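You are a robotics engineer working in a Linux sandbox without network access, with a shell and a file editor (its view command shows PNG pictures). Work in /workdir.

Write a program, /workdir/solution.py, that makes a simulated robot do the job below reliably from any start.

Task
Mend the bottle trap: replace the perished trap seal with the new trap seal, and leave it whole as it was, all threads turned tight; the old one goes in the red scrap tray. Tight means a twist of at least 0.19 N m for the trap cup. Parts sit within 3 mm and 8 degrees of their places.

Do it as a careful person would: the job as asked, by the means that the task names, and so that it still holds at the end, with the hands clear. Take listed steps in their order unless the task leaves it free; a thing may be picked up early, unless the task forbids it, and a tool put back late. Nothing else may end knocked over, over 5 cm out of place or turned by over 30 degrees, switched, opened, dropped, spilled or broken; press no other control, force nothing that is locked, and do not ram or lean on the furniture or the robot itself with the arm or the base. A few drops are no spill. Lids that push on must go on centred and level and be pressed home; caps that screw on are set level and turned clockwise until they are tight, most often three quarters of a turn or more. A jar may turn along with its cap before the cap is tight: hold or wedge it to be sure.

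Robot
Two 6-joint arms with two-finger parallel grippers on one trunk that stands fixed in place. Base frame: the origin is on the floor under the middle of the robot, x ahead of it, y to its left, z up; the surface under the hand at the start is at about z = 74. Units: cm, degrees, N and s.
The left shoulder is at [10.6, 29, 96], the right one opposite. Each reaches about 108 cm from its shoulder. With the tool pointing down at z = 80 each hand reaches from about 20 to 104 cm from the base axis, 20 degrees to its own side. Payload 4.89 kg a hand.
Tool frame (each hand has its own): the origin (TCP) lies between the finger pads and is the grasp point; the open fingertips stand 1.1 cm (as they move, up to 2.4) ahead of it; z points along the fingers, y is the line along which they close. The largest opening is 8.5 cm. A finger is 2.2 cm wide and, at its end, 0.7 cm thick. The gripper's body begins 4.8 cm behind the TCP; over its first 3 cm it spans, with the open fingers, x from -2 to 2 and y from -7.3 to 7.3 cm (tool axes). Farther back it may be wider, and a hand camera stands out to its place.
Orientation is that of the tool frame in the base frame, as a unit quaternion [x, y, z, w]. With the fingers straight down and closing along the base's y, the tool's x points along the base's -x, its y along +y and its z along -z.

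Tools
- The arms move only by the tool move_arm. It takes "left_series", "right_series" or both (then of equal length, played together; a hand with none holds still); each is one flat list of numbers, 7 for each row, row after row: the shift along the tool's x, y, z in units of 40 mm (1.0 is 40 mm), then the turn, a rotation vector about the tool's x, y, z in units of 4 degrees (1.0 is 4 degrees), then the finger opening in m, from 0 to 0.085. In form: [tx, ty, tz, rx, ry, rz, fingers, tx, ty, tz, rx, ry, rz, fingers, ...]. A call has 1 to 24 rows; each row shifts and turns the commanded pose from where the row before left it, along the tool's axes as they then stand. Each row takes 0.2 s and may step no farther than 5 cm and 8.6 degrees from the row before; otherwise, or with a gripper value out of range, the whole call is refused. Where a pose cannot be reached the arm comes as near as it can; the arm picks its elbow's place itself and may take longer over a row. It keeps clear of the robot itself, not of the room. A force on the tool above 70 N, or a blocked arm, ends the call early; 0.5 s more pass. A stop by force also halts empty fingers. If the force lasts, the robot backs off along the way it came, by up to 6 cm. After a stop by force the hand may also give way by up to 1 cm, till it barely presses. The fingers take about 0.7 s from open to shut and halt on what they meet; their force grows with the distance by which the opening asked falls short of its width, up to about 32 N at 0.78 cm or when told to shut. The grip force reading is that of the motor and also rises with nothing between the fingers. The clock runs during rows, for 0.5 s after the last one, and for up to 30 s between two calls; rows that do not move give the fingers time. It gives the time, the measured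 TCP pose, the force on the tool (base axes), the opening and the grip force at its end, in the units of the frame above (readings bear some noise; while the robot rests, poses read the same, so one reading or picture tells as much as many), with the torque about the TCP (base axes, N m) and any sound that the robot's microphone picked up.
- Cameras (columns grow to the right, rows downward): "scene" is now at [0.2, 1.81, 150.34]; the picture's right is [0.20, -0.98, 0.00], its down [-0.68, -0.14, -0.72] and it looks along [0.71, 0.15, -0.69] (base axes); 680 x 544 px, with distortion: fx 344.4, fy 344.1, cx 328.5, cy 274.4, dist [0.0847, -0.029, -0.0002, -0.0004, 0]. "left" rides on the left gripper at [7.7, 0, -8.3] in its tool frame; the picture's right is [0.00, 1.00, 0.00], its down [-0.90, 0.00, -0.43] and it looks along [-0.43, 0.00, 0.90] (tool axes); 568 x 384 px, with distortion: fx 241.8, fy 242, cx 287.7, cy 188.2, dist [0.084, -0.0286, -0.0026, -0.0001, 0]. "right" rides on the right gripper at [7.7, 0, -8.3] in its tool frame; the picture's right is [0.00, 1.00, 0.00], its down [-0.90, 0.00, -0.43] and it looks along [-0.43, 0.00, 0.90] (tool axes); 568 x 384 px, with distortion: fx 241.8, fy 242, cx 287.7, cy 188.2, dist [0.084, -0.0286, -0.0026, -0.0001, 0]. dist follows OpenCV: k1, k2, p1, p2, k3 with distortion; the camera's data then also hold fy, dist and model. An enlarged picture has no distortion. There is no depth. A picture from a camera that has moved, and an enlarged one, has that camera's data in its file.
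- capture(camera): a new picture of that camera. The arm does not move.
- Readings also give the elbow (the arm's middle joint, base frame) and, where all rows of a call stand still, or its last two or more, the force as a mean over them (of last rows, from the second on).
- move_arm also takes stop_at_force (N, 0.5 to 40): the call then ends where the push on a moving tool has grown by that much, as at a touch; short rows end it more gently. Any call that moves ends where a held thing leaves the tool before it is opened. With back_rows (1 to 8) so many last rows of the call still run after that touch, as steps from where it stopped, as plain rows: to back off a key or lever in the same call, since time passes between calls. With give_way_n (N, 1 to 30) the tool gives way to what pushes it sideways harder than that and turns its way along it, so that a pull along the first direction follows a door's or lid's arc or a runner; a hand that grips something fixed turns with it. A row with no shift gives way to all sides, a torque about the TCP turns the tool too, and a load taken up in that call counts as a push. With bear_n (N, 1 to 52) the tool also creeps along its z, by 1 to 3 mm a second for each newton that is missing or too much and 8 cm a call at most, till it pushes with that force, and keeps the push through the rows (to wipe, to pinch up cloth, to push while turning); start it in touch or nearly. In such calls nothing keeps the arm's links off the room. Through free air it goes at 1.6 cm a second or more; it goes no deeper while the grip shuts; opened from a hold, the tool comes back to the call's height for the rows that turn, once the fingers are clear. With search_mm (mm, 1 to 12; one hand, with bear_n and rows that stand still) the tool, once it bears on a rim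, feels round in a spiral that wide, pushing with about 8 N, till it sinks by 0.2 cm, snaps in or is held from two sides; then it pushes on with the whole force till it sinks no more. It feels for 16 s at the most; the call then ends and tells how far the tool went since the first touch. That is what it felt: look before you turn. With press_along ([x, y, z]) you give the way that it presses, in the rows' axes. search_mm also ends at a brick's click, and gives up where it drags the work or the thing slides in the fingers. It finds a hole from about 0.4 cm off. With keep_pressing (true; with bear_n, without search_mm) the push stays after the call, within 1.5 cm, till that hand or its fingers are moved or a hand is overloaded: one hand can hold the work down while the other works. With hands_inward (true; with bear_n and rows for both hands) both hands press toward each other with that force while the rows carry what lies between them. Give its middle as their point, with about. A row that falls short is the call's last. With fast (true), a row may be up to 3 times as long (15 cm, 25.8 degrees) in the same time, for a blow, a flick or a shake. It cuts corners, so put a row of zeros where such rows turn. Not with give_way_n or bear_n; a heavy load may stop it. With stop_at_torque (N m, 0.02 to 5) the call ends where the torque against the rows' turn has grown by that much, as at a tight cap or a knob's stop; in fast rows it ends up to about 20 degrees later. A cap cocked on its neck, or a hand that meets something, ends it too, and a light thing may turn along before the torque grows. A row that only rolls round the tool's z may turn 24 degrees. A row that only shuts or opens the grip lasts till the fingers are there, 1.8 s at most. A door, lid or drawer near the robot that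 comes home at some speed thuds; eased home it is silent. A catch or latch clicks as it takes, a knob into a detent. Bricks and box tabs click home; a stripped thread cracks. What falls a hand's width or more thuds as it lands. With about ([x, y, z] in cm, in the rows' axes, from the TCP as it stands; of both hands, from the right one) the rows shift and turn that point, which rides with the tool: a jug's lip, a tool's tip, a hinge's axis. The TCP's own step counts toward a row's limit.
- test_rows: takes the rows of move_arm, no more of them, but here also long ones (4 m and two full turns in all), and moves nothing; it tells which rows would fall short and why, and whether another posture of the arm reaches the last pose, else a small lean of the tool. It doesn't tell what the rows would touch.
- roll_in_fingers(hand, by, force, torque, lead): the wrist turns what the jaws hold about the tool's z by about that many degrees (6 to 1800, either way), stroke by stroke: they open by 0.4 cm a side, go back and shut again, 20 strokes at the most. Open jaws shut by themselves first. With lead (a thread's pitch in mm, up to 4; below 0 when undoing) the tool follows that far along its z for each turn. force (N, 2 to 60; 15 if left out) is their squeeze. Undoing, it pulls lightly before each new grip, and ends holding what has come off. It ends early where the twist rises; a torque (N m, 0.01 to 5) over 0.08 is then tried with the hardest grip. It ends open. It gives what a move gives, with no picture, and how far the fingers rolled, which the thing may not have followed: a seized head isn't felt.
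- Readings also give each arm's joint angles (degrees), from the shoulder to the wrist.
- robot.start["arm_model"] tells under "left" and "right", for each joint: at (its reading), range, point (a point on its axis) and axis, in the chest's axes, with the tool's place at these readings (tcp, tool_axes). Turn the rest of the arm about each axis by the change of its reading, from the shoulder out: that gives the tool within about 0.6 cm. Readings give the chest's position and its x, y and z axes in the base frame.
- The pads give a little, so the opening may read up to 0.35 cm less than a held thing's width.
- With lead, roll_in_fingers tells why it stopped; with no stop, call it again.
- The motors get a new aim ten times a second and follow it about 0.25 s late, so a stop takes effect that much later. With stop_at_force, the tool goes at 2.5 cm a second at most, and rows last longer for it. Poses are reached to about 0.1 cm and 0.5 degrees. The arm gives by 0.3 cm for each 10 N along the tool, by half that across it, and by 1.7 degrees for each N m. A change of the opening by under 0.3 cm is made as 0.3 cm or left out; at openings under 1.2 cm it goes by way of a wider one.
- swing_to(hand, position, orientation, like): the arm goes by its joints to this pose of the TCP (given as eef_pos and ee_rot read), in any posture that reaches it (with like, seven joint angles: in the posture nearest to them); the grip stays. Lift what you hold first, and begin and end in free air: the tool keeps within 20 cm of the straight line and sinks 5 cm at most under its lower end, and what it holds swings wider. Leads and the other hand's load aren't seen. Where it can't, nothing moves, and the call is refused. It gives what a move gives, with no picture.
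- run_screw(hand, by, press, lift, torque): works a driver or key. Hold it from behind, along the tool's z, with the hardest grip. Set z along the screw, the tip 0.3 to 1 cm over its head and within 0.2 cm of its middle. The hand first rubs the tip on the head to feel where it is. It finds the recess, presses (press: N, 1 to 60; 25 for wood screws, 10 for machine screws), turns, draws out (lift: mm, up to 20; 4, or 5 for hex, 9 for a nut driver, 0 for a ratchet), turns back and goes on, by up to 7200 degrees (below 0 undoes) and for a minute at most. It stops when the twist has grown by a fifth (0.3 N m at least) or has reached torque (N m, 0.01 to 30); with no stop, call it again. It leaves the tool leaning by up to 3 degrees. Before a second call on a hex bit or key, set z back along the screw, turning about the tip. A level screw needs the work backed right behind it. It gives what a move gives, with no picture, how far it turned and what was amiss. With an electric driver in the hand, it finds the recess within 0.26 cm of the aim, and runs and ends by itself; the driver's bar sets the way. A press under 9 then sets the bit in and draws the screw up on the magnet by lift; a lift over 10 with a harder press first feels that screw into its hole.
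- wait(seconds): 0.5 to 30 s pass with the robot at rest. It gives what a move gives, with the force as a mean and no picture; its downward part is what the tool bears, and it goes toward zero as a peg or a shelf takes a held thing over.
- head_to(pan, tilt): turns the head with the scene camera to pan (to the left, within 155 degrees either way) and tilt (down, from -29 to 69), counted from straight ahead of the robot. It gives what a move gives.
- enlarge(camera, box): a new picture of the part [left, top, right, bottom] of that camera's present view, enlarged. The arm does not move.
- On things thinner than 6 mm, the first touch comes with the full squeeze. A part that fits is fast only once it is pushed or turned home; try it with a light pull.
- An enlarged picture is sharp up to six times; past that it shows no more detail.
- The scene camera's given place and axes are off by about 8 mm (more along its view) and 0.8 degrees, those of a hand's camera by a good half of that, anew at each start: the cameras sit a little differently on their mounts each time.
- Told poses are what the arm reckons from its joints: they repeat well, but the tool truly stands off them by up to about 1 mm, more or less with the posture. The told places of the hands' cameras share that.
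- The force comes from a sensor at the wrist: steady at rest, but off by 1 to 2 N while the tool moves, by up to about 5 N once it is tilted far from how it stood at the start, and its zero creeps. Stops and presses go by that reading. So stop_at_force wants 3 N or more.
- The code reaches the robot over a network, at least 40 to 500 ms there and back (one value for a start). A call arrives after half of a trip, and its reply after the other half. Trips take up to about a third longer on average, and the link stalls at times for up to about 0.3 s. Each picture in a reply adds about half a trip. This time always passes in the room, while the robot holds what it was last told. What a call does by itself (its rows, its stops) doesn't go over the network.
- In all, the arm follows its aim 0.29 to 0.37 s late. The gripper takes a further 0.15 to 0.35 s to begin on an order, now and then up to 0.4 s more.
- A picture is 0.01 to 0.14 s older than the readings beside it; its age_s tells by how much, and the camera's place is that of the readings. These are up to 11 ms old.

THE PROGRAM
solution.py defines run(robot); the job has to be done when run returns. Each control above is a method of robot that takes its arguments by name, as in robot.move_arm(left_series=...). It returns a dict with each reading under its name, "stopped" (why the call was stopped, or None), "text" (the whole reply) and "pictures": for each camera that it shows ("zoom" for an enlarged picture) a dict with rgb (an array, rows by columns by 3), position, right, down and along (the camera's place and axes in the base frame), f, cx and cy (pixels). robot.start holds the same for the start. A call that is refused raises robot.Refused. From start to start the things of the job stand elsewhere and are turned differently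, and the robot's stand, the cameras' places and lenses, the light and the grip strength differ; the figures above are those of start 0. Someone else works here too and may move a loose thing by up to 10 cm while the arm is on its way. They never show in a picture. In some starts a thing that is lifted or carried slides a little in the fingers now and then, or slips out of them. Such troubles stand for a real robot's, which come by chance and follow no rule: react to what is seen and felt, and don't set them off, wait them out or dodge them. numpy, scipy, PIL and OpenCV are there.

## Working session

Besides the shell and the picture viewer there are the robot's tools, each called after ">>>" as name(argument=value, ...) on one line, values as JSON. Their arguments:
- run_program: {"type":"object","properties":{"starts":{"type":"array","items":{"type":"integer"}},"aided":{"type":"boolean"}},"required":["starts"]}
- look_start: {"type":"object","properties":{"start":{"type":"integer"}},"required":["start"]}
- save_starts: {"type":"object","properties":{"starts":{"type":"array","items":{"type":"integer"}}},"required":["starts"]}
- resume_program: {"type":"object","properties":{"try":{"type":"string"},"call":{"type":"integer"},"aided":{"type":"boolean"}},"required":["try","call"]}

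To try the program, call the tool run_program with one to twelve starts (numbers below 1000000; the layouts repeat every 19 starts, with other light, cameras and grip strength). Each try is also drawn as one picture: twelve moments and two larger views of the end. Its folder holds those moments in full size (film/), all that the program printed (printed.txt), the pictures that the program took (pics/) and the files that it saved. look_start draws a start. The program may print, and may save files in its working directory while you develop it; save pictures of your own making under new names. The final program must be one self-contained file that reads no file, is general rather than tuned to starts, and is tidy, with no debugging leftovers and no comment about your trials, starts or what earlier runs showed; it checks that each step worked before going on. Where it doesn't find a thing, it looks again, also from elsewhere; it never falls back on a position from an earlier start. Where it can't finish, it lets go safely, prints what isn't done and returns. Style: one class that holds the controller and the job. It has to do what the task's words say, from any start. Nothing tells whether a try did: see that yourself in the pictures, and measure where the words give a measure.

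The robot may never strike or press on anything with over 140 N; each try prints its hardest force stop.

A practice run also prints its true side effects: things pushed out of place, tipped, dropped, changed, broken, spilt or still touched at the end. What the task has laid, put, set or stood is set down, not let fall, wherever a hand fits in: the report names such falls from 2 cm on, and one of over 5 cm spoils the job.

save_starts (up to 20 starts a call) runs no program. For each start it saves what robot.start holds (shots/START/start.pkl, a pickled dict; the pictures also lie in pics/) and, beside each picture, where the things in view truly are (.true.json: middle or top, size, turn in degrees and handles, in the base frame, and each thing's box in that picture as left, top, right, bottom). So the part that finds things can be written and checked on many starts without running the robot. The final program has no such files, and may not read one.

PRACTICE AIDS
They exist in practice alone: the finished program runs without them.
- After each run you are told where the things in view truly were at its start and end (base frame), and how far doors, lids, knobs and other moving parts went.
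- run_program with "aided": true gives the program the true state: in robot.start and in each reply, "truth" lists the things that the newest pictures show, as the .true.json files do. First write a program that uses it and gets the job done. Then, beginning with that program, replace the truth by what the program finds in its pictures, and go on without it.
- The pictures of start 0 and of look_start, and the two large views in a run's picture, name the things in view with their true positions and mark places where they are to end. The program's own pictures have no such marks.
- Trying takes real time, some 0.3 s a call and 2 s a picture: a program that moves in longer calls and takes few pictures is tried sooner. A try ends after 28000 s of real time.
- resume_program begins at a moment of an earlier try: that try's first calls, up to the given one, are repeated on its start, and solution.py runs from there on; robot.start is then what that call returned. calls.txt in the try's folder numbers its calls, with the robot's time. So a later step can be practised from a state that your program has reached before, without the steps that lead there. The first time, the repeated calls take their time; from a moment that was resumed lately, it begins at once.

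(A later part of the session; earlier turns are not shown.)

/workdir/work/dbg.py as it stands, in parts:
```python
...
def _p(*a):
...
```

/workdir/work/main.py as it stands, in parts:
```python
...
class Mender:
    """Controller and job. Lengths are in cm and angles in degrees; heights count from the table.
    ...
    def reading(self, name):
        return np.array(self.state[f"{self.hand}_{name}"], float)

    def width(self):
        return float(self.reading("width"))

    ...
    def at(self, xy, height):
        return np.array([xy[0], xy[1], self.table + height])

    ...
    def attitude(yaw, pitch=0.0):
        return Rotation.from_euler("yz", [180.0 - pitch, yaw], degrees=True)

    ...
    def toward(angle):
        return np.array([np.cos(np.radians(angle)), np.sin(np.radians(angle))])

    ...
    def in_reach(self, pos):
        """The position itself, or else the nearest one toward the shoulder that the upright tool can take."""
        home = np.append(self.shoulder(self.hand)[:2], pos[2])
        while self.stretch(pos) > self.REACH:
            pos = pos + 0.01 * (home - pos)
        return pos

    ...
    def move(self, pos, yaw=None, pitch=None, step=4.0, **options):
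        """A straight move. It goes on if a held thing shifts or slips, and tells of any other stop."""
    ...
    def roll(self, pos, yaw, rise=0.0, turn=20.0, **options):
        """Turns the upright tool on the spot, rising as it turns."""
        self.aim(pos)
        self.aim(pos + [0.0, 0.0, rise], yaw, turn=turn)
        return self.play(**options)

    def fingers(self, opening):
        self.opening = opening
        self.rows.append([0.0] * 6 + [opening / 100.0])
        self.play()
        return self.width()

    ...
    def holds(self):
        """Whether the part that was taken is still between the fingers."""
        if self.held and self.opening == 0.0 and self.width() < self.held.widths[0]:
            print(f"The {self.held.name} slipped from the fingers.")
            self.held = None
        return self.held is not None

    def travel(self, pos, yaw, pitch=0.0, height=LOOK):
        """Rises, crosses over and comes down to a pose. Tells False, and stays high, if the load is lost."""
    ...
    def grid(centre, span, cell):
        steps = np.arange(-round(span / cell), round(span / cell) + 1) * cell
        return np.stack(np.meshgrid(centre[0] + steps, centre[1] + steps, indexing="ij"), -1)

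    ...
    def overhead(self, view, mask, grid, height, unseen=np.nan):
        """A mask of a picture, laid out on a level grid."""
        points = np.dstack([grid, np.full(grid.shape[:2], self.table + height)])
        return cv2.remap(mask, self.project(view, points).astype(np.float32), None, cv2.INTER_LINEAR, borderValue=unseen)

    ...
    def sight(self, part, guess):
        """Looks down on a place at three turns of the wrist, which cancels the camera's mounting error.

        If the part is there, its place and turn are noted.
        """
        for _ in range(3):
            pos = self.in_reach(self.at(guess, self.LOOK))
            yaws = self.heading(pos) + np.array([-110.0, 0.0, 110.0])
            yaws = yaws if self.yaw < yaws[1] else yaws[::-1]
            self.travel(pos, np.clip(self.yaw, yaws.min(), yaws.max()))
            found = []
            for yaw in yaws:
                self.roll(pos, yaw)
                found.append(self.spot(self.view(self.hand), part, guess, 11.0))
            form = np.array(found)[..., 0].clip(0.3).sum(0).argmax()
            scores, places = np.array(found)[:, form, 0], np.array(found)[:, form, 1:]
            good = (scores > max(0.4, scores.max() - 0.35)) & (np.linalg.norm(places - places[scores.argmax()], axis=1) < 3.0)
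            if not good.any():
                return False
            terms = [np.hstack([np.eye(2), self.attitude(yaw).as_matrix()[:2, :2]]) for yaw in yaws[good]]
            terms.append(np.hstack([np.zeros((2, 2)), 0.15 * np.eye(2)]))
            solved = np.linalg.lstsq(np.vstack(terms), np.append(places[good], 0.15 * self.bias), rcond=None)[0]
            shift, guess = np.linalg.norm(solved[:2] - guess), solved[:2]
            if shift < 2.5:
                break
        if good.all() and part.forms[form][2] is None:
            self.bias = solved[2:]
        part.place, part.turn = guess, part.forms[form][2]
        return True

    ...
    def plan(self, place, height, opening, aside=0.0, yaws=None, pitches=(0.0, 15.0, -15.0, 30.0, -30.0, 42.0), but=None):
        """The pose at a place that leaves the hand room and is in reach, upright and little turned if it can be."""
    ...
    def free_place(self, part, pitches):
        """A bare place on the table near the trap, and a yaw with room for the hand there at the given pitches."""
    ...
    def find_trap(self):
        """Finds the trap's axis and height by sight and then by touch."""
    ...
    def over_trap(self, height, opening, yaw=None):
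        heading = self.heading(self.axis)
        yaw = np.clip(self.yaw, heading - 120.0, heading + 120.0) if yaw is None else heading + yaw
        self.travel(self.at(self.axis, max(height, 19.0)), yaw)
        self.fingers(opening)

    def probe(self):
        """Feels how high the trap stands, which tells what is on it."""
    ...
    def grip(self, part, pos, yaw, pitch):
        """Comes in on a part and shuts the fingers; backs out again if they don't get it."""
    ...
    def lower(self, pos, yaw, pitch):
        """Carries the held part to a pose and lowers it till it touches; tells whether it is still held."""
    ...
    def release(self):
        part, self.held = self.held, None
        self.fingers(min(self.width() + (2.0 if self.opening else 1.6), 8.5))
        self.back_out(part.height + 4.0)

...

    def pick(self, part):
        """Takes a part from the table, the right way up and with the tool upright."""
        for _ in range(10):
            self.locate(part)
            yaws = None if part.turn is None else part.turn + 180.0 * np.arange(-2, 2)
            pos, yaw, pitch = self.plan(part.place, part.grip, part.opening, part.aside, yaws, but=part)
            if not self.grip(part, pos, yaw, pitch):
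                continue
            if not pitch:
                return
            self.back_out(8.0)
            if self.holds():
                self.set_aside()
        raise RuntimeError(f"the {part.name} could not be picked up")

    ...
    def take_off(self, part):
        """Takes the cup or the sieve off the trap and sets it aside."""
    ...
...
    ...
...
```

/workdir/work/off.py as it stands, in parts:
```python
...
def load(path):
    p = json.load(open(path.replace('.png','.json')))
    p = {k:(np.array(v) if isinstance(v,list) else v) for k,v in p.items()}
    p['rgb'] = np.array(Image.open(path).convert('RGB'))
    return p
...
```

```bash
            if self.seal_in_tray():
                return
            print("The old seal is not in the tray yet.")
        raise RuntimeError("the old seal does not get into the tray")

    def fit_new_seal(self):
        seal = self.new_seal
        for attempt in range(6):
            self.pick(seal)
            heading = self.heading(self.axis)
            yaw = np.clip(self.yaw, heading - 135.0, heading + 135.0)
            if self.travel(self.at(self.axis + seal.aside * self.toward(yaw + 90.0), 14.9), yaw, height=seal.carry):
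                self.search()
                if self.holds() and self.height() > 14.45:
                    print("The new seal did not find the tube.")
                    self.set_aside()
                    continue
                self.held = None
                self.fingers(2.2)
                self.move(self.at(self.pos, 17.0))
            proud = self.press_seal()
            if proud is not None and proud > 0.2:
                proud = self.press_seal(self.yaw - heading - np.copysign(90.0, self.yaw - heading))
            if proud is not None and proud <= 0.2:
                seal.place = None
                return
            if proud is not None:
                print("The new seal sits askew.")
                self.pull_seal(seal, 90.0 * (attempt % 2))
                self.set_aside()
        raise RuntimeError("the new seal does not go on")

    def put_on(self, part):
        """Sets the sieve or the cup on the trap."""
        seat = part.seat - part.height + part.grip
        for _ in range(6):
            below = self.top
            self.pick(part)
            heading = self.heading(self.axis)
            if self.travel(self.at(self.axis, part.carry - 1.0), np.clip(self.yaw, heading - 135.0, heading + 135.0), height=part.carry):
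                self.move(self.at(self.axis, seat - 1.0), step=0.4, stop_at_force=4)
                if self.holds() and self.height() > seat + 0.3:
                    self.search()
                self.held = None
                self.fingers(part.widths[0] + 2.0)
            if self.probe() > below + 0.3:
                part.place = None
                if self.top < part.seat + 0.3:
                    return
                print(f"The {part.name} does not sit home.")
                self.take_off(part)
        raise RuntimeError(f"the {part.name} does not go on")

    def tighten(self):
        """Screws the cup down and tells whether it ended tight and home."""
        height, heading, twist = self.top - 2.4, self.heading(self.axis), 0.0
        self.over_trap(self.LOOK, 8.5, 110.0)
        self.move(self.at(self.axis, height), step=1.0, stop_at_force=5)
        for _ in range(12):
            self.roll(self.at(self.axis, height), heading + 110.0)
            zero = self.reading("torque")[2]
            self.fingers(0.0)
            if self.roll(self.at(self.axis, height), heading - 110.0, -self.PITCH * 220.0 / 360.0, 7.0, stop_at_torque=0.15):
                for _ in range(15):
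                    self.roll(self.pos, self.yaw - 3.0)
                    twist = self.reading("torque")[2] - zero
                    if twist > self.TIGHT:
                        break
            height = max(self.pos[2] - self.table, self.CUP_TOP - 2.5)
            self.fingers(6.8)
            if twist > self.TIGHT:
                break
        return self.probe() < self.CUP_TOP + 0.25 and twist > self.TIGHT

    def screw_on_cup(self):
        for _ in range(3):
            if self.top < self.sieve.seat - 0.3:
                self.put_on(self.sieve)
            self.put_on(self.cup)
            if self.tighten():
                return
            print("The cup did not screw home.")
            self.take_off(self.cup)
        raise RuntimeError("the cup does not screw home")

    def let_go(self):
        """Sets down what is held, opens the fingers and lifts the hand clear."""
        try:
            if self.holds():
                self.set_aside()
        finally:
            self.held = None
            self.fingers(min(self.width() + 2.0, 8.5))
            self.move(self.in_reach(self.at(self.pos, max(self.height(), 28.0))), pitch=0.0)

    def run(self):
        steps = [("find the trap", self.find_trap),
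                 ("take the cup off", lambda: self.take_off(self.cup)),
                 ("take the sieve off", lambda: self.take_off(self.sieve)),
                 ("put the old seal in the scrap tray", self.scrap_old_seal),
                 ("fit the new seal", self.fit_new_seal),
                 ("put the sieve back", lambda: self.put_on(self.sieve)),
                 ("screw the cup on tight", self.screw_on_cup)]
        try:
            while steps:
                steps[0][1]()
                steps.pop(0)
            print("The trap is mended.")
        except (RuntimeError, self.robot.Refused) as trouble:
            print(f"Stopped: {trouble}. Not done: {', '.join(name for name, _ in steps)}.")
        try:
            if self.hand:
                self.let_go()
        except (RuntimeError, self.robot.Refused) as trouble:
            print(f"The hand could not be taken clear: {trouble}.")


def run(robot):
    Mender(robot).run()
EOF
cat > dbg.py <<'EOF'


# ---- development tail
import time as _time, traceback as _tb
_log = open('log.txt', 'w')
def _p(*a):
    _log.write(' '.join(str(x) for x in a) + '\n'); _log.flush()
_print = print
def print(*a):
    _print(*a); _p('PRINT', *a)
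np.set_printoptions(precision=2, suppress=True, linewidth=200)
def _fmt(v):
    if isinstance(v, SimpleNamespace): return v.name
    if isinstance(v, (float, np.floating)): return '%.2f' % v
    if isinstance(v, (tuple, list)): return '(' + ' '.join(_fmt(x) for x in v[:4]) + ')' if not (v and isinstance(v[0], dict)) else 'views'
    return str(v)
def _wrap(name, extra=None):
    f = getattr(Mender, name)
    def g(self, *a, **k):
        try:
            r = f(self, *a, **k)
        except Exception:
            _p('EXC in', name); raise
        _p('%6.1f' % self.state['t'], name, *[_fmt(x) for x in a], '->', _fmt(r), extra(self, *a) if extra else '')
        return r
    setattr(Mender, name, g)
_st = lambda s, *a: 'h %.2f w %.2f yaw %.0f' % (s.height(), s.width(), s.yaw)
for _n in ('probe', 'press_seal', 'plan', 'free_place', 'guesses', 'seal_in_tray', 'tighten'): _wrap(_n)
for _n in ('search', 'grip', 'lower', 'unscrew', 'lift_sieve', 'pull_seal'): _wrap(_n, _st)
_wrap('sight', lambda s, p, g: '%s %s bias %s' % (p.place, p.turn, s.bias))
_wrap('find_trap', lambda s: '%s axis %s table %.2f clutter %d pipe %s tray %s seal %s' % (s.hand, s.axis, s.table, len(s.clutter), s.trap[2][-8:].mean(0)[:2] - s.axis, s.tray.place, s.new_seal.place))
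_spot = Mender.spot
def _spot2(self, view, part, centre, span, cell=0.1):
    r = _spot(self, view, part, centre, span, cell); k = r[:, 0].argmax()
    if cell == 0.1: _p('         spot', part.name, r[k], part.forms[k][2], 'first %.2f' % r[0, 0], 'rest %.2f' % r[1:, 0].max(initial=0))
    return r
Mender.spot = _spot2
_play = Mender.play
def _play2(self, **o):
    try:
        return _play(self, **o)
    finally:
        s = self.state['stopped']
        if 'heard' in self.state['text']: _p('   HEARD', self.state['t'], [x for x in self.state['text'].split('\n') if 'heard' in x])
        if s and 'as much as' not in s and 'torque grew' not in s: _p('   STOP', self.state['t'], s[:100], self.width())
        if s and 'torque grew' in s: _p('   torque stop', self.state['t'], self.reading('torque'), self.reading('force'))
Mender.play = _play2
EOF
cat > mk.sh <<'EOF'
#!/bin/bash
# mk.sh [extra tails]: development build
cd /workdir/work; cat main.py dbg.py "$@" > ../solution.py; python -m py_compile ../solution.py; rm -rf ../__pycache__
EOF
chmod +x mk.sh; ./mk.sh; wc main.py; grep -rn "limit\|blocked" ../runs/0*/printed.txt | head -5
```

```text
  787  4529 40891 main.py
../runs/004_start1/printed.txt:97:go t 119.2 p [57.43, 5.06, 86.53] yaw -0.8 z [-0.008 -0.01  -1.   ] F [1.1, -5.0, 0.0] T [0.62, 0.08, -0.09] w 5.35 32.4 stop stopped in row 3 (left hand): the force on the tool passed its limit at 83 N (the readings are from after the stop); the commanded pose is now the measured one
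../runs/004_start1/printed.txt:98:      ["left joints allow a turn about the tool's z of: [190.0, -150.0]", 'stops so far: 1, the hardest at 83 N', 'stopped in row 3 (left hand): the force on the tool passed its limit at 83 N (the readings are from after the stop); the commanded pose is now the measured one']
../runs/005_start1/printed.txt:38:go t 119.8 p [58.02, 5.05, 90.07] yaw -0.1 z [ 0.008 -0.02  -1.   ] F [2.8, -4.0, -3.5] T [-0.09, -0.01, 0.01] w 5.33 32.5 stop stopped in row 3 (left hand): the force on the tool passed its limit at 70 N (the readings
../runs/009_start1/printed.txt:42:lift t 294.0 p [58.55, 5.0, 87.9] yaw -0.5 z [ 0.004  0.002 -1.   ] F [3.4, -0.5, -7.0] T [-0.1, -0.05, -0.05] w 4.2 31.2 stop stopped in row 4 (left hand): the force on the tool passed its limit at 70 N (the readings
../runs/013_start1/printed.txt:6:go p [61.86, -6.78, 79.73] yaw 4.6 F [-12.7, -2.6, -3.4] Tz 0.59 w 5.64 0.1 stop : the force on the tool passed its limit a
```

>>> run_program(starts=[2], aided=true)

```text
start 2: the program ran to its end; ended at 540 s after 307 calls; force stops 0; side effects: none; picture: runs/043_start2/film.png
truly, at the start (base frame, cm): new trap seal middle [55.0, -7.4, 74.4], turned -87.0 degrees; trap cup middle [63.5, 10.0, 84.7], turned -90.0 degrees; red scrap tray top [66.5, -17.0, 74.4], turned -90.0 degrees; scrap tray middle [66.5, -17.0, 75.2], turned -90.0 degrees
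truly, at the end (base frame, cm): trap cup middle [63.5, 10.0, 84.7], turned 144.0 degrees; perished trap seal middle [66.6, -17.1, 74.8], turned -96.0 degrees; red scrap tray top [66.5, -17.0, 74.4], turned -90.0 degrees; leaflet middle [87.9, 12.5, 87.3], turned -79.0 degrees; scrap tray middle [66.5, -17.0, 75.2], turned -90.0 degrees
The cup slipped from the fingers.
The cup was not where it had been seen.
The trap is mended.
```

```bash
cd /workdir; cat runs/043_start2/log.txt
```

```text
         spot cup [ 0.56 63.6  10.  ] None first 0.56 rest 0.00
         spot cup [ 0.39 59.5  11.8 ] None first 0.39 rest 0.00
         spot cup [ 0.51 65.4  13.8 ] None first 0.51 rest 0.00
  26.2 sight cup [62.5 10.5] -> True [63.6 10. ] None bias [0. 0.]
  33.0 probe -> 14.07 
  50.3 guesses scrap tray views -> ([ 66.64 -17.16]) 
  50.3 guesses new seal views -> ([54.89 -7.66]) 
  50.3 find_trap -> None left axis [63.56 10.08] table 74.04 clutter 1497 pipe [ 6.6  -9.42] tray [ 66.64 -17.16] seal [54.89 -7.66]
 113.1 unscrew -> None h 13.56 w 5.31 yaw 93
 113.1 free_place cup (0.00) -> ([48.52  4.6 ] 92.24) 
   STOP 114.6 stopped in row 5 (left hand): the held thing left the tool; the commanded pose is now the measured o 3.92
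PRINT The cup slipped from the fingers.
 116.0 lower [48.52  4.6  78.24] 92.24 0.00 -> False h 21.54 w 0.00 yaw 92
 121.4 probe -> 14.93 
 167.6 unscrew -> None h 14.10 w 5.31 yaw 93
 167.6 free_place cup (0.00) -> ([48.52  4.6 ] 92.24) 
 174.4 lower [48.52  4.6  78.24] 92.24 0.00 -> True h 4.46 w 5.31 yaw 92
 185.4 probe -> 13.46 
 193.4 lift_sieve -> None h 12.55 w 3.87 yaw 92
 193.4 free_place sieve (0.00) -> ([60.78 25.83] 57.01) 
 200.4 lower [60.78 25.83 76.94] 57.01 0.00 -> True h 2.97 w 3.87 yaw 57
 212.3 probe -> 11.79 
         spot scrap tray [  0.94  66.64 -17.06] 90 first 0.44 rest 0.94
         spot scrap tray [  0.97  66.64 -16.96] 90 first 0.45 rest 0.97
         spot scrap tray [  0.96  66.74 -17.06] 90 first 0.46 rest 0.96
 220.8 sight scrap tray [ 66.64 -17.16] -> True [ 66.67 -17.03] 90 bias [0. 0.]
   STOP 234.5 stopped in row 2 (left hand): the held thing left the tool; the commanded pose is now the measured o 3.55
 236.8 pull_seal old seal 0.00 -> None h 16.50 w 3.55 yaw -17
 236.8 plan [ 66.67 -17.03] 3.10 5.60 0.00 -> ([ 66.67 -17.03  77.14] -20.18 0.00) 
 244.0 lower [ 66.67 -17.03  77.14] -20.18 0.00 -> True h 2.71 w 3.55 yaw -20
         spot scrap tray [  0.41  66.67 -16.73] 90 first 0.31 rest 0.41
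 246.5 plan [ 66.67 -17.03] 13.00 5.55 -> ([ 66.67 -17.03  87.04] -20.18 0.00) 
         spot scrap tray [  0.76  66.57 -17.03] 90 first 0.45 rest 0.76
         spot old seal [  0.41  66.37 -17.13] None first 0.41 rest 0.00
 247.5 seal_in_tray -> True 
         spot new seal [ 0.83 54.99 -7.66] None first 0.83 rest 0.00
         spot new seal [ 0.85 54.89 -7.36] None first 0.85 rest 0.00
         spot new seal [ 0.85 55.29 -7.36] None first 0.85 rest 0.00
 256.4 sight new seal [54.89 -7.66] -> True [55.07 -7.47] None bias [0.22 0.02]
 256.4 plan [55.07 -7.47] 2.88 3.00 1.83 None -> ([56.27 -8.86 76.92] -139.24 0.00) 
         spot new seal [ 0.33 55.27 -7.37] None first 0.33 rest 0.00
 266.2 grip new seal [56.27 -8.86 76.92] -139.24 0.00 -> True h 2.86 w 1.04 yaw -139
   STOP 275.8 stopped in row 1 (left hand): it sank and bears again, or is held from two sides; the commanded pose 0.99
 275.8 search -> None h 14.24 w 0.99 yaw -139
 286.2 press_seal -> -0.03 
         spot sieve [ 0.74 60.78 25.83] None first 0.74 rest 0.70
         spot sieve [ 0.75 60.68 25.83] None first 0.75 rest 0.72
         spot sieve [ 0.8  60.78 25.73] None first 0.80 rest 0.72
 294.1 sight sieve [60.78 25.83] -> True [60.75 25.8 ] None bias [0.06 0.01]
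 294.1 plan [60.75 25.8 ] 2.90 7.00 0.00 None -> ([60.75 25.8  76.94] 101.97 0.00) 
 304.2 grip sieve [60.75 25.8  76.94] 101.97 0.00 -> True h 2.93 w 3.84 yaw 102
 319.4 probe -> 13.47 
         spot cup [ 0.83 48.52  4.5 ] None first 0.83 rest 0.50
         spot cup [ 0.67 48.42  4.6 ] None first 0.67 rest 0.43
         spot cup [ 0.75 48.72  4.7 ] None first 0.75 rest 0.45
 327.5 sight cup [48.52  4.6 ] -> True [48.57  4.6 ] None bias [ 0.14 -0.  ]
 327.5 plan [48.57  4.6 ] 4.20 8.50 0.00 None -> ([48.57  4.6  78.24] -132.74 0.00) 
PRINT The cup was not where it had been seen.
 338.0 grip cup [48.57  4.6  78.24] -132.74 0.00 -> False h 15.18 w 8.51 yaw -133
         spot cup [ 0.84 42.37  7.2 ] None first 0.84 rest 0.49
         spot cup [ 0.81 41.97  7.2 ] None first 0.81 rest 0.49
         spot cup [ 0.9  42.07  6.8 ] None first 0.90 rest 0.52
         spot cup [ 0.85 42.05  6.95] None first 0.85 rest 0.50
         spot cup [ 0.72 41.95  7.15] None first 0.72 rest 0.43
         spot cup [ 0.79 42.25  7.15] None first 0.79 rest 0.46
 352.6 sight cup [48.57  4.6 ] -> True [42.1   7.07] None bias [0.15 0.02]
 352.6 plan [42.1   7.07] 4.20 8.50 0.00 None -> ([42.1   7.07 78.24] -133.72 0.00) 
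 362.1 grip cup [42.1   7.07 78.24] -133.72 0.00 -> True h 4.16 w 5.28 yaw -134
   STOP 376.2 stopped in row 1 (left hand): it sank and bears again, or is held from two sides; the commanded pose 5.28
 376.2 search -> None h 12.56 w 5.28 yaw -134
 383.3 probe -> 14.95 
   torque stop 401.9 [-0.02 -0.1  -0.03] [-0.9  0.2  0.2]
   torque stop 423.8 [ 0.03 -0.15 -0.04] [-0.7 -0.2  0. ]
   torque stop 488.2 [ 0.04 -0.08 -0.03] [-0.6 -0.3 -0.2]
   torque stop 528.9 [-0.04 -0.1  -0.17] [-0.2  0.1 -0.3]
 537.3 probe -> 14.04 
 537.3 tighten -> True 
PRINT The trap is mended.
```

View /workdir/runs/043_start2/film.png

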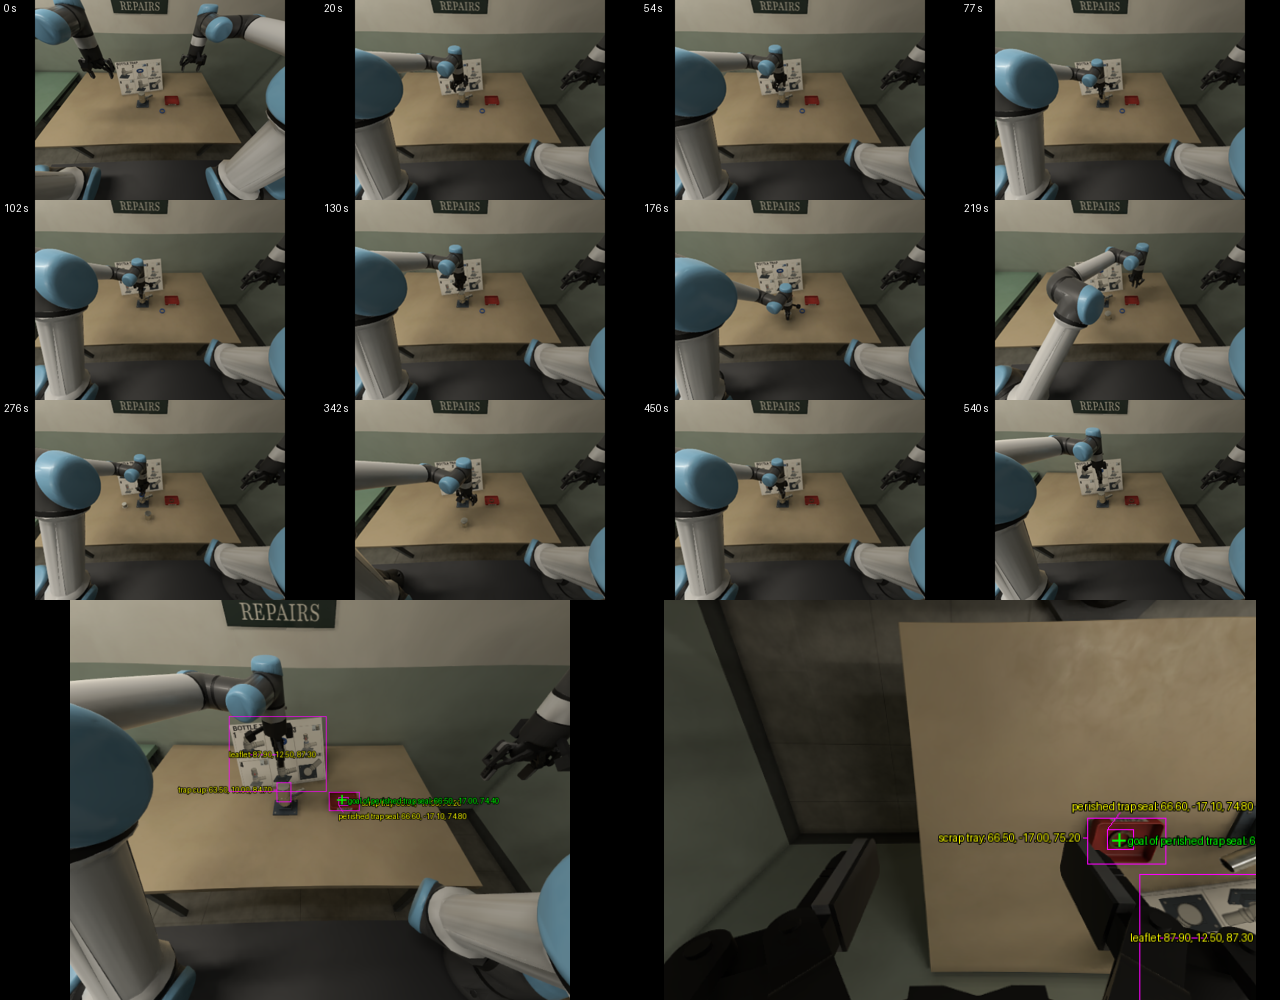

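```bash
cd /workdir/work; python - <<'EOF'
s=open('main.py').read()
s=s.replace('''            pos = self.in_reach(self.at(guess, self.LOOK))
            yaws''','''            pos = self.in_reach(self.at(guess, max(self.LOOK, part.forms[0][1] + 12.0)))
            yaws''')
old=s[s.index("    def tighten(self):"):s.index("    def screw_on_cup(self):")]
new='''    def tighten(self):
        """Screws the cup down, in small steps once it resists, and tells whether it ended tight and home."""
        height, heading = self.top - 2.4, self.heading(self.axis)
        twist, wary = 0.0, 0
        self.over_trap(self.LOOK, 8.5, 110.0)
        self.move(self.at(self.axis, height), step=1.0, stop_at_force=5)
        for _ in range(10):
            self.roll(self.at(self.axis, height), heading + 110.0)
            zero = self.reading("torque")[2]
            self.fingers(0.0)
            for _ in range(30):
                turn = -3.0 if wary else heading - 110.0 - self.yaw
                self.roll(self.at(self.axis, height), self.yaw + turn, self.PITCH * turn / 360.0, 7.0, stop_at_torque=0.5 if wary else 0.15)
                height = max(self.pos[2] - self.table, self.CUP_TOP - 2.5)
                twist = self.reading("torque")[2] - zero
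                wary = 4 if abs(twist) > 0.07 else max(wary - 1, 0)
                if twist > self.TIGHT or self.yaw < heading - (140.0 if wary else 100.0):
                    break
            self.fingers(6.8)
            if twist > self.TIGHT:
                break
        return self.probe() < self.CUP_TOP + 0.25 and twist > self.TIGHT

'''
s=s.replace(old,new)
s=s.replace('''    def pick(self, part):''','''    def tip_over(self, lying, quarters):
        """Turns the held cup or sieve by quarter turns on a free place; a lying one stays caged by the fingers."""
        part = self.held
        place, yaw = self.free_place(part, (-45.0, 45.0))
        part.place = place

        def pose(pitch, lift=0.0):
            middle = self.at(place, (part.radius - 0.15 if lying else part.height / 2.0) + lift)
            return middle - self.attitude(yaw, pitch).as_matrix()[:, 2], yaw, pitch

        if not self.lower(self.at(place, part.grip), yaw, self.pitch):
            return
        for _ in range(quarters):
            self.held = None
            self.fingers(part.widths[1] + 0.3)
            self.move(*pose(0.0, 0.3))
            self.move(*pose(45.0))
            self.fingers(0.0)
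            self.held, lying = part, not lying
            for pitch in (45.0, 0.0, -45.0):
                self.move(*pose(pitch, 3.0))
            if not self.holds():
                self.move(self.at(self.pos, 12.0))
                return
            self.move(*pose(-45.0, -1.0), step=0.3, stop_at_force=4)
        self.release()

    def pick(self, part):''')
open('main.py','w').write(s)
EOF
cat > h1.py <<'EOF'


def run(robot):
    m = Mender(robot)
    def truth(name):
        for t in robot.capture(camera=m.hand)['truth']:
            if name in t['name'] and 'centre' in t: return t
    def show(part, tag):
        m.travel(m.at(part.place, 20), m.heading(part.place)); m.fingers(8.5)
        t = truth(part.name); _p('STATE', tag, part.name, t)
        p = np.array(t['centre'][:2]); _p('   before sight', p)
        m.sight(part, p); part.place = p
        for yaw in (m.heading(p) + 30,):
            m.travel(m.at(p + 7.7 * m.toward(yaw), 20), yaw); robot.capture(camera=m.hand)
        return t
    try:
        m.find_trap(); m.take_off(m.cup); m.take_off(m.sieve)
        for part in (m.cup, m.sieve):
            show(part, 'upright')
            yaw = None
            for k in range(4):
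                yaws = None if k % 2 == 0 else [m.last_yaw]
                ok = m.grip(part, *m.plan(part.place, part.grip, part.opening, 0, yaws, (0.0,), but=part))
                _p('WIDTH', k, m.width())
                if not ok: break
                m.tip_over(k % 2 == 1, 1); m.last_yaw = m.yaw
                show(part, 'after %d' % (k + 1))
    except Exception:
        _p(_tb.format_exc())
EOF
./mk.sh h1.py
```

```text
(no output)
```

>>> run_program(starts=[5,13], aided=true)

```text
start 5: the program ran to its end; ended at 759 s after 345 calls; force stops 0; side effects: none; picture: runs/044_start5/film.png
truly, at the start (base frame, cm): new trap seal middle [72.7, -1.3, 74.4], turned 137.0 degrees; trap cup middle [63.5, 10.0, 84.7], turned -90.0 degrees; red scrap tray top [66.5, -17.0, 74.4], turned -90.0 degrees; scrap tray middle [66.5, -17.0, 75.2], turned -90.0 degrees
truly, at the end (base frame, cm): new trap seal middle [72.7, -1.3, 74.4], turned 137.0 degrees; hair sieve middle [48.1, -2.9, 75.9], turned -111.0 degrees; trap cup middle [48.6, 15.5, 77.3], turned -81.0 degrees; perished trap seal middle [63.5, 9.9, 83.2], turned -90.0 degrees; red scrap tray top [66.5, -17.0, 74.4], turned -90.0 degrees; scrap tray middle [66.5, -17.0, 75.2], turned -90.0 degrees; leaflet middle [93.5, 18.0, 87.3], turned -94.0 degrees

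start 13: the program ran to its end; ended at 421 s after 235 calls; force stops 0; side effects: none; picture: runs/044_start13/film.png
truly, at the start (base frame, cm): new trap seal middle [63.3, -6.3, 74.4], turned 149.0 degrees; trap cup middle [73.5, 5.0, 84.7], turned -90.0 degrees; red scrap tray top [76.5, -22.0, 74.4], turned -90.0 degrees
truly, at the end (base frame, cm): new trap seal middle [63.3, -6.3, 74.4], turned 149.0 degrees; hair sieve middle [58.5, -21.0, 75.9], turned -154.0 degrees; trap cup middle [58.8, 2.4, 77.3], turned -88.0 degrees; perished trap seal middle [73.5, 5.0, 83.2], turned -90.0 degrees; red scrap tray top [76.5, -22.0, 74.4], turned -90.0 degrees; scrap tray middle [76.5, -22.0, 75.2], turned -90.0 degrees; leaflet middle [99.9, -1.1, 87.3], turned -77.0 degrees
The cup was not where it had been seen.
```

```bash
cd /workdir; for n in 5 13; do cut -c1-210 runs/044_start$n/log.txt | grep -v "plan\|free_place\|guesses\|before sight" | sed "s/'size.*'yaw/'yaw/; s/, 'foot_top.*//"; done
```

```text
         spot cup [ 0.68 63.5   9.6 ] None first 0.68 rest 0.00
         spot cup [ 0.43 59.7  11.6 ] None first 0.43 rest 0.00
         spot cup [ 0.52 65.5  13.2 ] None first 0.52 rest 0.00
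  36.7 sight cup [63.  9.] -> True [63.5  9.6] None bias [0. 0.]
  45.5 probe -> 14.04 
  66.6 find_trap -> None left axis [63.51  9.97] table 74.01 clutter 1175 pipe [ 6.6  -9.42] tray [ 66.09 -17.62] seal [72.49 -0.93]
 142.8 unscrew -> None h 13.53 w 5.33 yaw 93
 151.1 lower [48.47  4.5  78.21] 92.12 0.00 -> True h 4.18 w 5.33 yaw 92
 164.5 probe -> 13.49 
 174.2 lift_sieve -> None h 12.50 w 3.89 yaw 92
 181.9 lower [66.28 25.73 76.91] 117.18 0.00 -> True h 2.90 w 3.89 yaw 117
 196.0 probe -> 11.79 
STATE upright cup {'name': 'trap cup', 'centre': [48.4, 4.4, 77.3], 'yaw': -76.0, 'tilt': 0
         spot cup [ 0.76 48.3   3.9 ] None first 0.76 rest 0.49
         spot cup [ 0.56 48.    4.6 ] None first 0.56 rest 0.36
         spot cup [ 0.7 48.8  4.7] None first 0.70 rest 0.42
 215.0 sight cup [48.4  4.4] -> True [48.41  4.37] None bias [0.48 0.02]
 234.1 grip cup [48.4   4.4  78.21] 1.99 0.00 -> True h 4.20 w 5.28 yaw 2
WIDTH 0 5.28
 243.9 lower [48.47 15.44 78.21] 43.37 0.00 -> True h 4.20 w 5.28 yaw 43
STATE after 1 cup {'name': 'trap cup', 'centre': [48.5, 15.4, 76.7], 'yaw': -47.0, 'tilt': 92
         spot cup [ 0.78 48.6  14.7 ] 40 first 0.39 rest 0.78
         spot cup [ 0.79 47.8  15.6 ] 40 first 0.40 rest 0.79
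         spot cup [ 0.68 48.7  15.8 ] 40 first 0.33 rest 0.68
 282.5 sight cup [48.5 15.4] -> True [48.43 15.35] 40 bias [0.48 0.02]
 302.1 grip cup [48.5  15.4  78.21] 43.37 0.00 -> True h 4.18 w 5.28 yaw 43
WIDTH 1 5.28
 307.7 lower [48.47 15.44 78.21] 43.37 0.00 -> True h 4.16 w 5.28 yaw 43
STATE after 2 cup {'name': 'trap cup', 'centre': [48.5, 15.4, 77.3], 'yaw': -58.0, 'tilt': 180
         spot cup [ 0.67 48.4  15.1 ] None first 0.67 rest 0.40
         spot cup [ 0.66 48.1  15.5 ] None first 0.66 rest 0.41
         spot cup [ 0.6 48.7 15.7] None first 0.60 rest 0.36
 346.1 sight cup [48.5 15.4] -> True [48.43 15.42] None bias [0.35 0.03]
 365.1 grip cup [48.5  15.4  78.21] 13.33 0.00 -> True h 4.16 w 5.64 yaw 13
WIDTH 2 5.64
 374.5 lower [48.47 15.44 78.21] 43.37 0.00 -> True h 4.15 w 5.64 yaw 43
STATE after 3 cup {'name': 'trap cup', 'centre': [49.0, 14.9, 76.7], 'yaw': -45.0, 'tilt': 92
         spot cup [ 0.74 49.3  14.3 ] 40 first 0.41 rest 0.74
         spot cup [ 0.77 48.5  15.3 ] 40 first 0.45 rest 0.77
         spot cup [ 0.66 49.5  15.5 ] 50 first 0.37 rest 0.66
 414.2 sight cup [49.  14.9] -> True [49.17 15.01] 40 bias [0.35 0.03]
 433.8 grip cup [49.   14.9  78.21] 43.37 0.00 -> True h 4.18 w 5.28 yaw 43
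WIDTH 3 5.28
 439.4 lower [48.47 15.44 78.21] 43.37 0.00 -> True h 4.17 w 5.28 yaw 43
STATE after 4 cup {'name': 'trap cup', 'centre': [48.6, 15.5, 77.3], 'yaw': -81.0, 'tilt': 0
         spot cup [ 0.61 49.   15.8 ] None first 0.61 rest 0.41
         spot cup [ 0.63 48.1  15.6 ] None first 0.63 rest 0.41
         spot cup [ 0.78 48.6  15.  ] None first 0.78 rest 0.48
 477.3 sight cup [48.6 15.5] -> True [48.62 15.45] None bias [0.5  0.05]
STATE upright sieve {'name': 'hair sieve', 'centre': [66.2, 25.6, 75.9], 'yaw': -65.0, 'tilt': 0
         spot sieve [ 0.82 66.3  25.3 ] None first 0.82 rest 0.73
         spot sieve [ 0.77 65.8  25.6 ] None first 0.77 rest 0.74
         spot sieve [ 0.78 66.3  26.1 ] None first 0.78 rest 0.74
 497.9 sight sieve [66.2 25.6] -> True [66.18 25.67] None bias [ 0.4  -0.05]
 517.2 grip sieve [66.2  25.6  76.91] 27.06 0.00 -> True h 2.92 w 3.89 yaw 27
WIDTH 0 3.89
 527.1 lower [48.18 -2.88 76.91] -34.32 0.00 -> True h 2.89 w 3.89 yaw -34
STATE after 1 sieve {'name': 'hair sieve', 'centre': [48.2, -2.5, 76.1], 'yaw': -124.0, 'tilt': 96
         spot sieve [ 0.77 48.7  -2.2 ] 150 first 0.75 rest 0.77
         spot sieve [ 0.68 47.7  -2.1 ] 140 first 0.58 rest 0.68
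         spot sieve [ 0.73 48.1  -2.9 ] 140 first 0.71 rest 0.73
 563.8 sight sieve [48.2 -2.5] -> True [48.21 -2.43] 140 bias [ 0.4  -0.05]
 582.2 grip sieve [48.2  -2.5  76.91] -34.32 0.00 -> True h 2.91 w 3.77 yaw -34
WIDTH 1 3.77
 587.9 lower [48.18 -2.88 76.91] -34.32 0.00 -> True h 2.89 w 3.77 yaw -34
STATE after 2 sieve {'name': 'hair sieve', 'centre': [48.0, -2.7, 75.9], 'yaw': -110.0, 'tilt': 180
         spot sieve [ 0.69 48.   -2.6 ] 70 first 0.66 rest 0.69
         spot sieve [ 0.74 47.8  -2.7 ] 100 first 0.70 rest 0.74
         spot sieve [ 0.69 47.9  -2.8 ] 0 first 0.64 rest 0.69
 624.8 sight sieve [48.  -2.7] -> True [47.91 -2.67] 0 bias [ 0.4  -0.05]
 642.5 grip sieve [48.   -2.7  76.91] -4.27 0.00 -> True h 2.93 w 4.49 yaw -4
WIDTH 2 4.49
 651.6 lower [48.18 -2.88 76.91] -34.32 0.00 -> True h 2.96 w 4.49 yaw -34
STATE after 3 sieve {'name': 'hair sieve', 'centre': [48.0, -3.0, 76.1], 'yaw': -124.0, 'tilt': 96
         spot sieve [ 0.77 47.7  -3.4 ] 150 first 0.75 rest 0.77
         spot sieve [ 0.82 47.8  -2.9 ] 150 first 0.74 rest 0.82
         spot sieve [ 0.82 48.2  -2.6 ] 140 first 0.80 rest 0.82
 689.3 sight sieve [48. -3.] -> True [47.93 -2.99] 150 bias [ 0.4  -0.05]
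 709.3 grip sieve [48.   -3.   76.91] -34.32 0.00 -> True h 2.93 w 3.77 yaw -34
WIDTH 3 3.77
 715.0 lower [48.18 -2.88 76.91] -34.32 0.00 -> True h 2.89 w 3.77 yaw -34
STATE after 4 sieve {'name': 'hair sieve', 'centre': [48.1, -2.9, 75.9], 'yaw': -111.0, 'tilt': 0
         spot sieve [ 0.82 48.   -3.2 ] None first 0.82 rest 0.75
         spot sieve [ 0.8 47.6 -2.6] None first 0.80 rest 0.78
         spot sieve [ 0.79 48.4  -2.7 ] None first 0.79 rest 0.72
 751.8 sight sieve [48.1 -2.9] -> True [48.04 -2.86] None bias [ 0.41 -0.  ]
         spot cup [ 0.43 83.3  13.4 ] None first 0.43 rest 0.00
         spot cup [ 0.58 73.7   5.3 ] None first 0.58 rest 0.00
         spot cup [ 0.72 73.    5.3 ] None first 0.72 rest 0.00
  26.9 sight cup [73.5  5.5] -> True [73.35  5.06] None bias [0. 0.]
  34.0 probe -> 13.94 
  52.8 find_trap -> None right axis [73.52  4.95] table 73.91 clutter 1303 pipe [ 7.39 -8.81] tray [ 76.97 -21.82] seal [63.72 -6.07]
 118.7 unscrew -> None h 13.61 w 5.32 yaw 136
 126.0 lower [58.48 10.42 78.11] 124.65 0.00 -> True h 4.22 w 5.32 yaw 125
 137.2 probe -> 13.48 
 145.4 lift_sieve -> None h 12.46 w 3.88 yaw 125
 152.9 lower [50.03 -3.6  76.81] 117.95 0.00 -> True h 2.89 w 3.88 yaw 118
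 165.6 probe -> 11.78 
STATE upright cup {'name': 'trap cup', 'centre': [58.4, 10.5, 77.3], 'yaw': -88.0, 'tilt': 0
         spot cup [ 0.66 58.5  10.3 ] None first 0.66 rest 0.45
         spot cup [ 0.83 58.5  10.8 ] None first 0.83 rest 0.51
         spot cup [ 0.92 57.9  10.8 ] None first 0.92 rest 0.52
 179.5 sight cup [58.4 10.5] -> True [58.27 10.61] None bias [-0.35  0.08]
PRINT The cup was not where it had been seen.
 197.3 grip cup [58.4  10.5  78.11] 64.74 0.00 -> False h 15.19 w 8.51 yaw 65
WIDTH 0 8.51
STATE upright sieve {'name': 'hair sieve', 'centre': [50.0, -3.5, 75.9], 'yaw': -97.0, 'tilt': 0
         spot sieve [ 0.79 50.1  -3.8 ] 100 first 0.76 rest 0.79
         spot sieve [ 0.79 50.4  -3.1 ] None first 0.79 rest 0.74
         spot sieve [ 0.84 49.4  -3.1 ] None first 0.84 rest 0.78
 209.2 sight sieve [50.  -3.5] -> True [49.92 -3.44] None bias [-0.59  0.09]
 224.3 grip sieve [50.   -3.5  76.81] 58.05 0.00 -> True h 2.90 w 3.88 yaw 58
WIDTH 0 3.88
 232.4 lower [ 58.52 -21.03  76.81] 68.18 0.00 -> True h 2.88 w 3.88 yaw 68
STATE after 1 sieve {'name': 'hair sieve', 'centre': [59.0, -21.2, 76.1], 'yaw': -13.0, 'tilt': 96
         spot sieve [  0.74  58.6  -20.4 ] 70 first 0.73 rest 0.74
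         spot sieve [  0.87  59.4  -20.8 ] 70 first 0.83 rest 0.87
         spot sieve [  0.88  58.7  -21.9 ] 70 first 0.76 rest 0.88
 262.6 sight sieve [ 59.  -21.2] -> True [ 58.83 -21.05] 70 bias [-0.59  0.09]
 279.2 grip sieve [ 59.   -21.2   76.81] 68.18 0.00 -> True h 2.87 w 3.84 yaw 68
WIDTH 1 3.84
 283.7 lower [ 58.52 -21.03  76.81] 68.18 0.00 -> True h 2.87 w 3.84 yaw 68
STATE after 2 sieve {'name': 'hair sieve', 'centre': [58.5, -21.2, 75.9], 'yaw': 35.0, 'tilt': 180
         spot sieve [  0.72  57.8  -20.4 ] 70 first 0.65 rest 0.72
         spot sieve [  0.76  59.2  -21.  ] 130 first 0.70 rest 0.76
         spot sieve [  0.77  58.2  -22.1 ] 130 first 0.71 rest 0.77
 314.8 sight sieve [ 58.5 -21.2] -> True [ 58.28 -21.15] 40 bias [-0.59  0.09]
 331.6 grip sieve [ 58.5  -21.2   76.81] 38.00 0.00 -> True h 2.87 w 4.60 yaw 38
WIDTH 2 4.6
 336.0 lower [ 58.52 -21.03  76.81] 38.18 0.00 -> True h 2.88 w 4.60 yaw 38
STATE after 3 sieve {'name': 'hair sieve', 'centre': [58.8, -21.4, 76.1], 'yaw': 90.0, 'tilt': 96
         spot sieve [  0.76  58.2  -20.9 ] 40 first 0.75 rest 0.76
         spot sieve [  0.88  59.2  -21.1 ] 40 first 0.79 rest 0.88
         spot sieve [  0.8  58.5 -21.8] 30 first 0.72 rest 0.80
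 366.4 sight sieve [ 58.8 -21.4] -> True [ 58.58 -21.28] 40 bias [-0.59  0.09]
 382.2 grip sieve [ 58.8  -21.4   76.81] 38.18 0.00 -> True h 2.87 w 3.80 yaw 38
WIDTH 3 3.8
 386.7 lower [ 58.52 -21.03  76.81] 38.18 0.00 -> True h 2.87 w 3.80 yaw 38
STATE after 4 sieve {'name': 'hair sieve', 'centre': [58.5, -21.0, 75.9], 'yaw': -154.0, 'tilt': 0
         spot sieve [  0.78  58.4  -21.4 ] 80 first 0.76 rest 0.78
         spot sieve [  0.78  59.   -20.9 ] None first 0.78 rest 0.74
         spot sieve [  0.87  58.1  -20.5 ] None first 0.87 rest 0.81
 417.0 sight sieve [ 58.5 -21. ] -> True [ 58.44 -21.01] None bias [-0.59  0.06]
```

```bash
cd /workdir/work; cat > o.py <<'EOF'
"""offline harness for main.py"""
from off import load, glob, json
import numpy as np, cv2, importlib, pickle
from PIL import Image
import main
np.set_printoptions(precision=2, suppress=True, linewidth=200)
class Fake:
    def __init__(s, n=0): s.start = pickle.load(open(f'../shots/{n%19}/start.pkl','rb')); s.next=None
    def capture(s, camera): return {'pictures': {camera: s.next}}
def mender(n=0):
    m = main.Mender(Fake(n)); m.hand='left'; return m
def view(m, f):
    m.robot.next = load(f); v = m.view('scene' if 'scene' in f else 'left'); v['file']=f; return v
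def hand_files(d):
    return [f for f in sorted(glob.glob(d+'/pics/*_left.png')+glob.glob(d+'/pics/*_right.png')) if '/000_' not in f]
def toprgb(m, v, c, h, span=6, cell=0.05):
    g=m.grid(c,span,cell); return np.dstack([m.overhead(v, v['rgb'][...,k].astype(np.float32), g, h, 0) for k in range(3)])
def topmask(m, v, key, c, h, span=6, cell=0.05):
    g=m.grid(c,span,cell); return np.dstack([m.overhead(v, v[key], g, h, 0.5)*255]*3)
def save(rows, f='t.png'):
    W=max(sum(i.shape[1] for i in r) for r in rows)
    rows=[np.hstack(r) for r in rows]; rows=[np.pad(r,((0,0),(0,W-r.shape[1]),(0,0))) for r in rows]
    Image.fromarray(np.vstack(rows).clip(0,255).astype(np.uint8)).save(f)
EOF
cat > w4.py <<'EOF'
from o import *
m=mender(5); fs=hand_files('../runs/044_start5'); vs=[view(m,f) for f in fs]; print(len(vs))
rows=[[toprgb(m,v,(63.5,10),14,7,0.06) for v in vs[6:9]]+[topmask(m,v,'grey',(63.5,10),14,7,0.06) for v in vs[6:9]]]
P=[(48.4,4.4),(48.5,15.4),(48.5,15.4),(49,14.9),(48.6,15.5),(66.2,25.6),(48.2,-2.5),(48,-2.7),(48,-3),(48.1,-2.9)]
for k in (0,1,2,5,6,7,8):
    g=vs[9+5*k:14+5*k]; h=6 if k<5 else 3.5; sp=5 if k<5 else 4
    rows.append([toprgb(m,v,P[k],h,sp,sp/110)*1.3 for v in g[1:]]+[topmask(m,v,'grey',P[k],h,sp,sp/110) for v in g[2:]])
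save(rows)
EOF
python w4.py
```

```text
59
```

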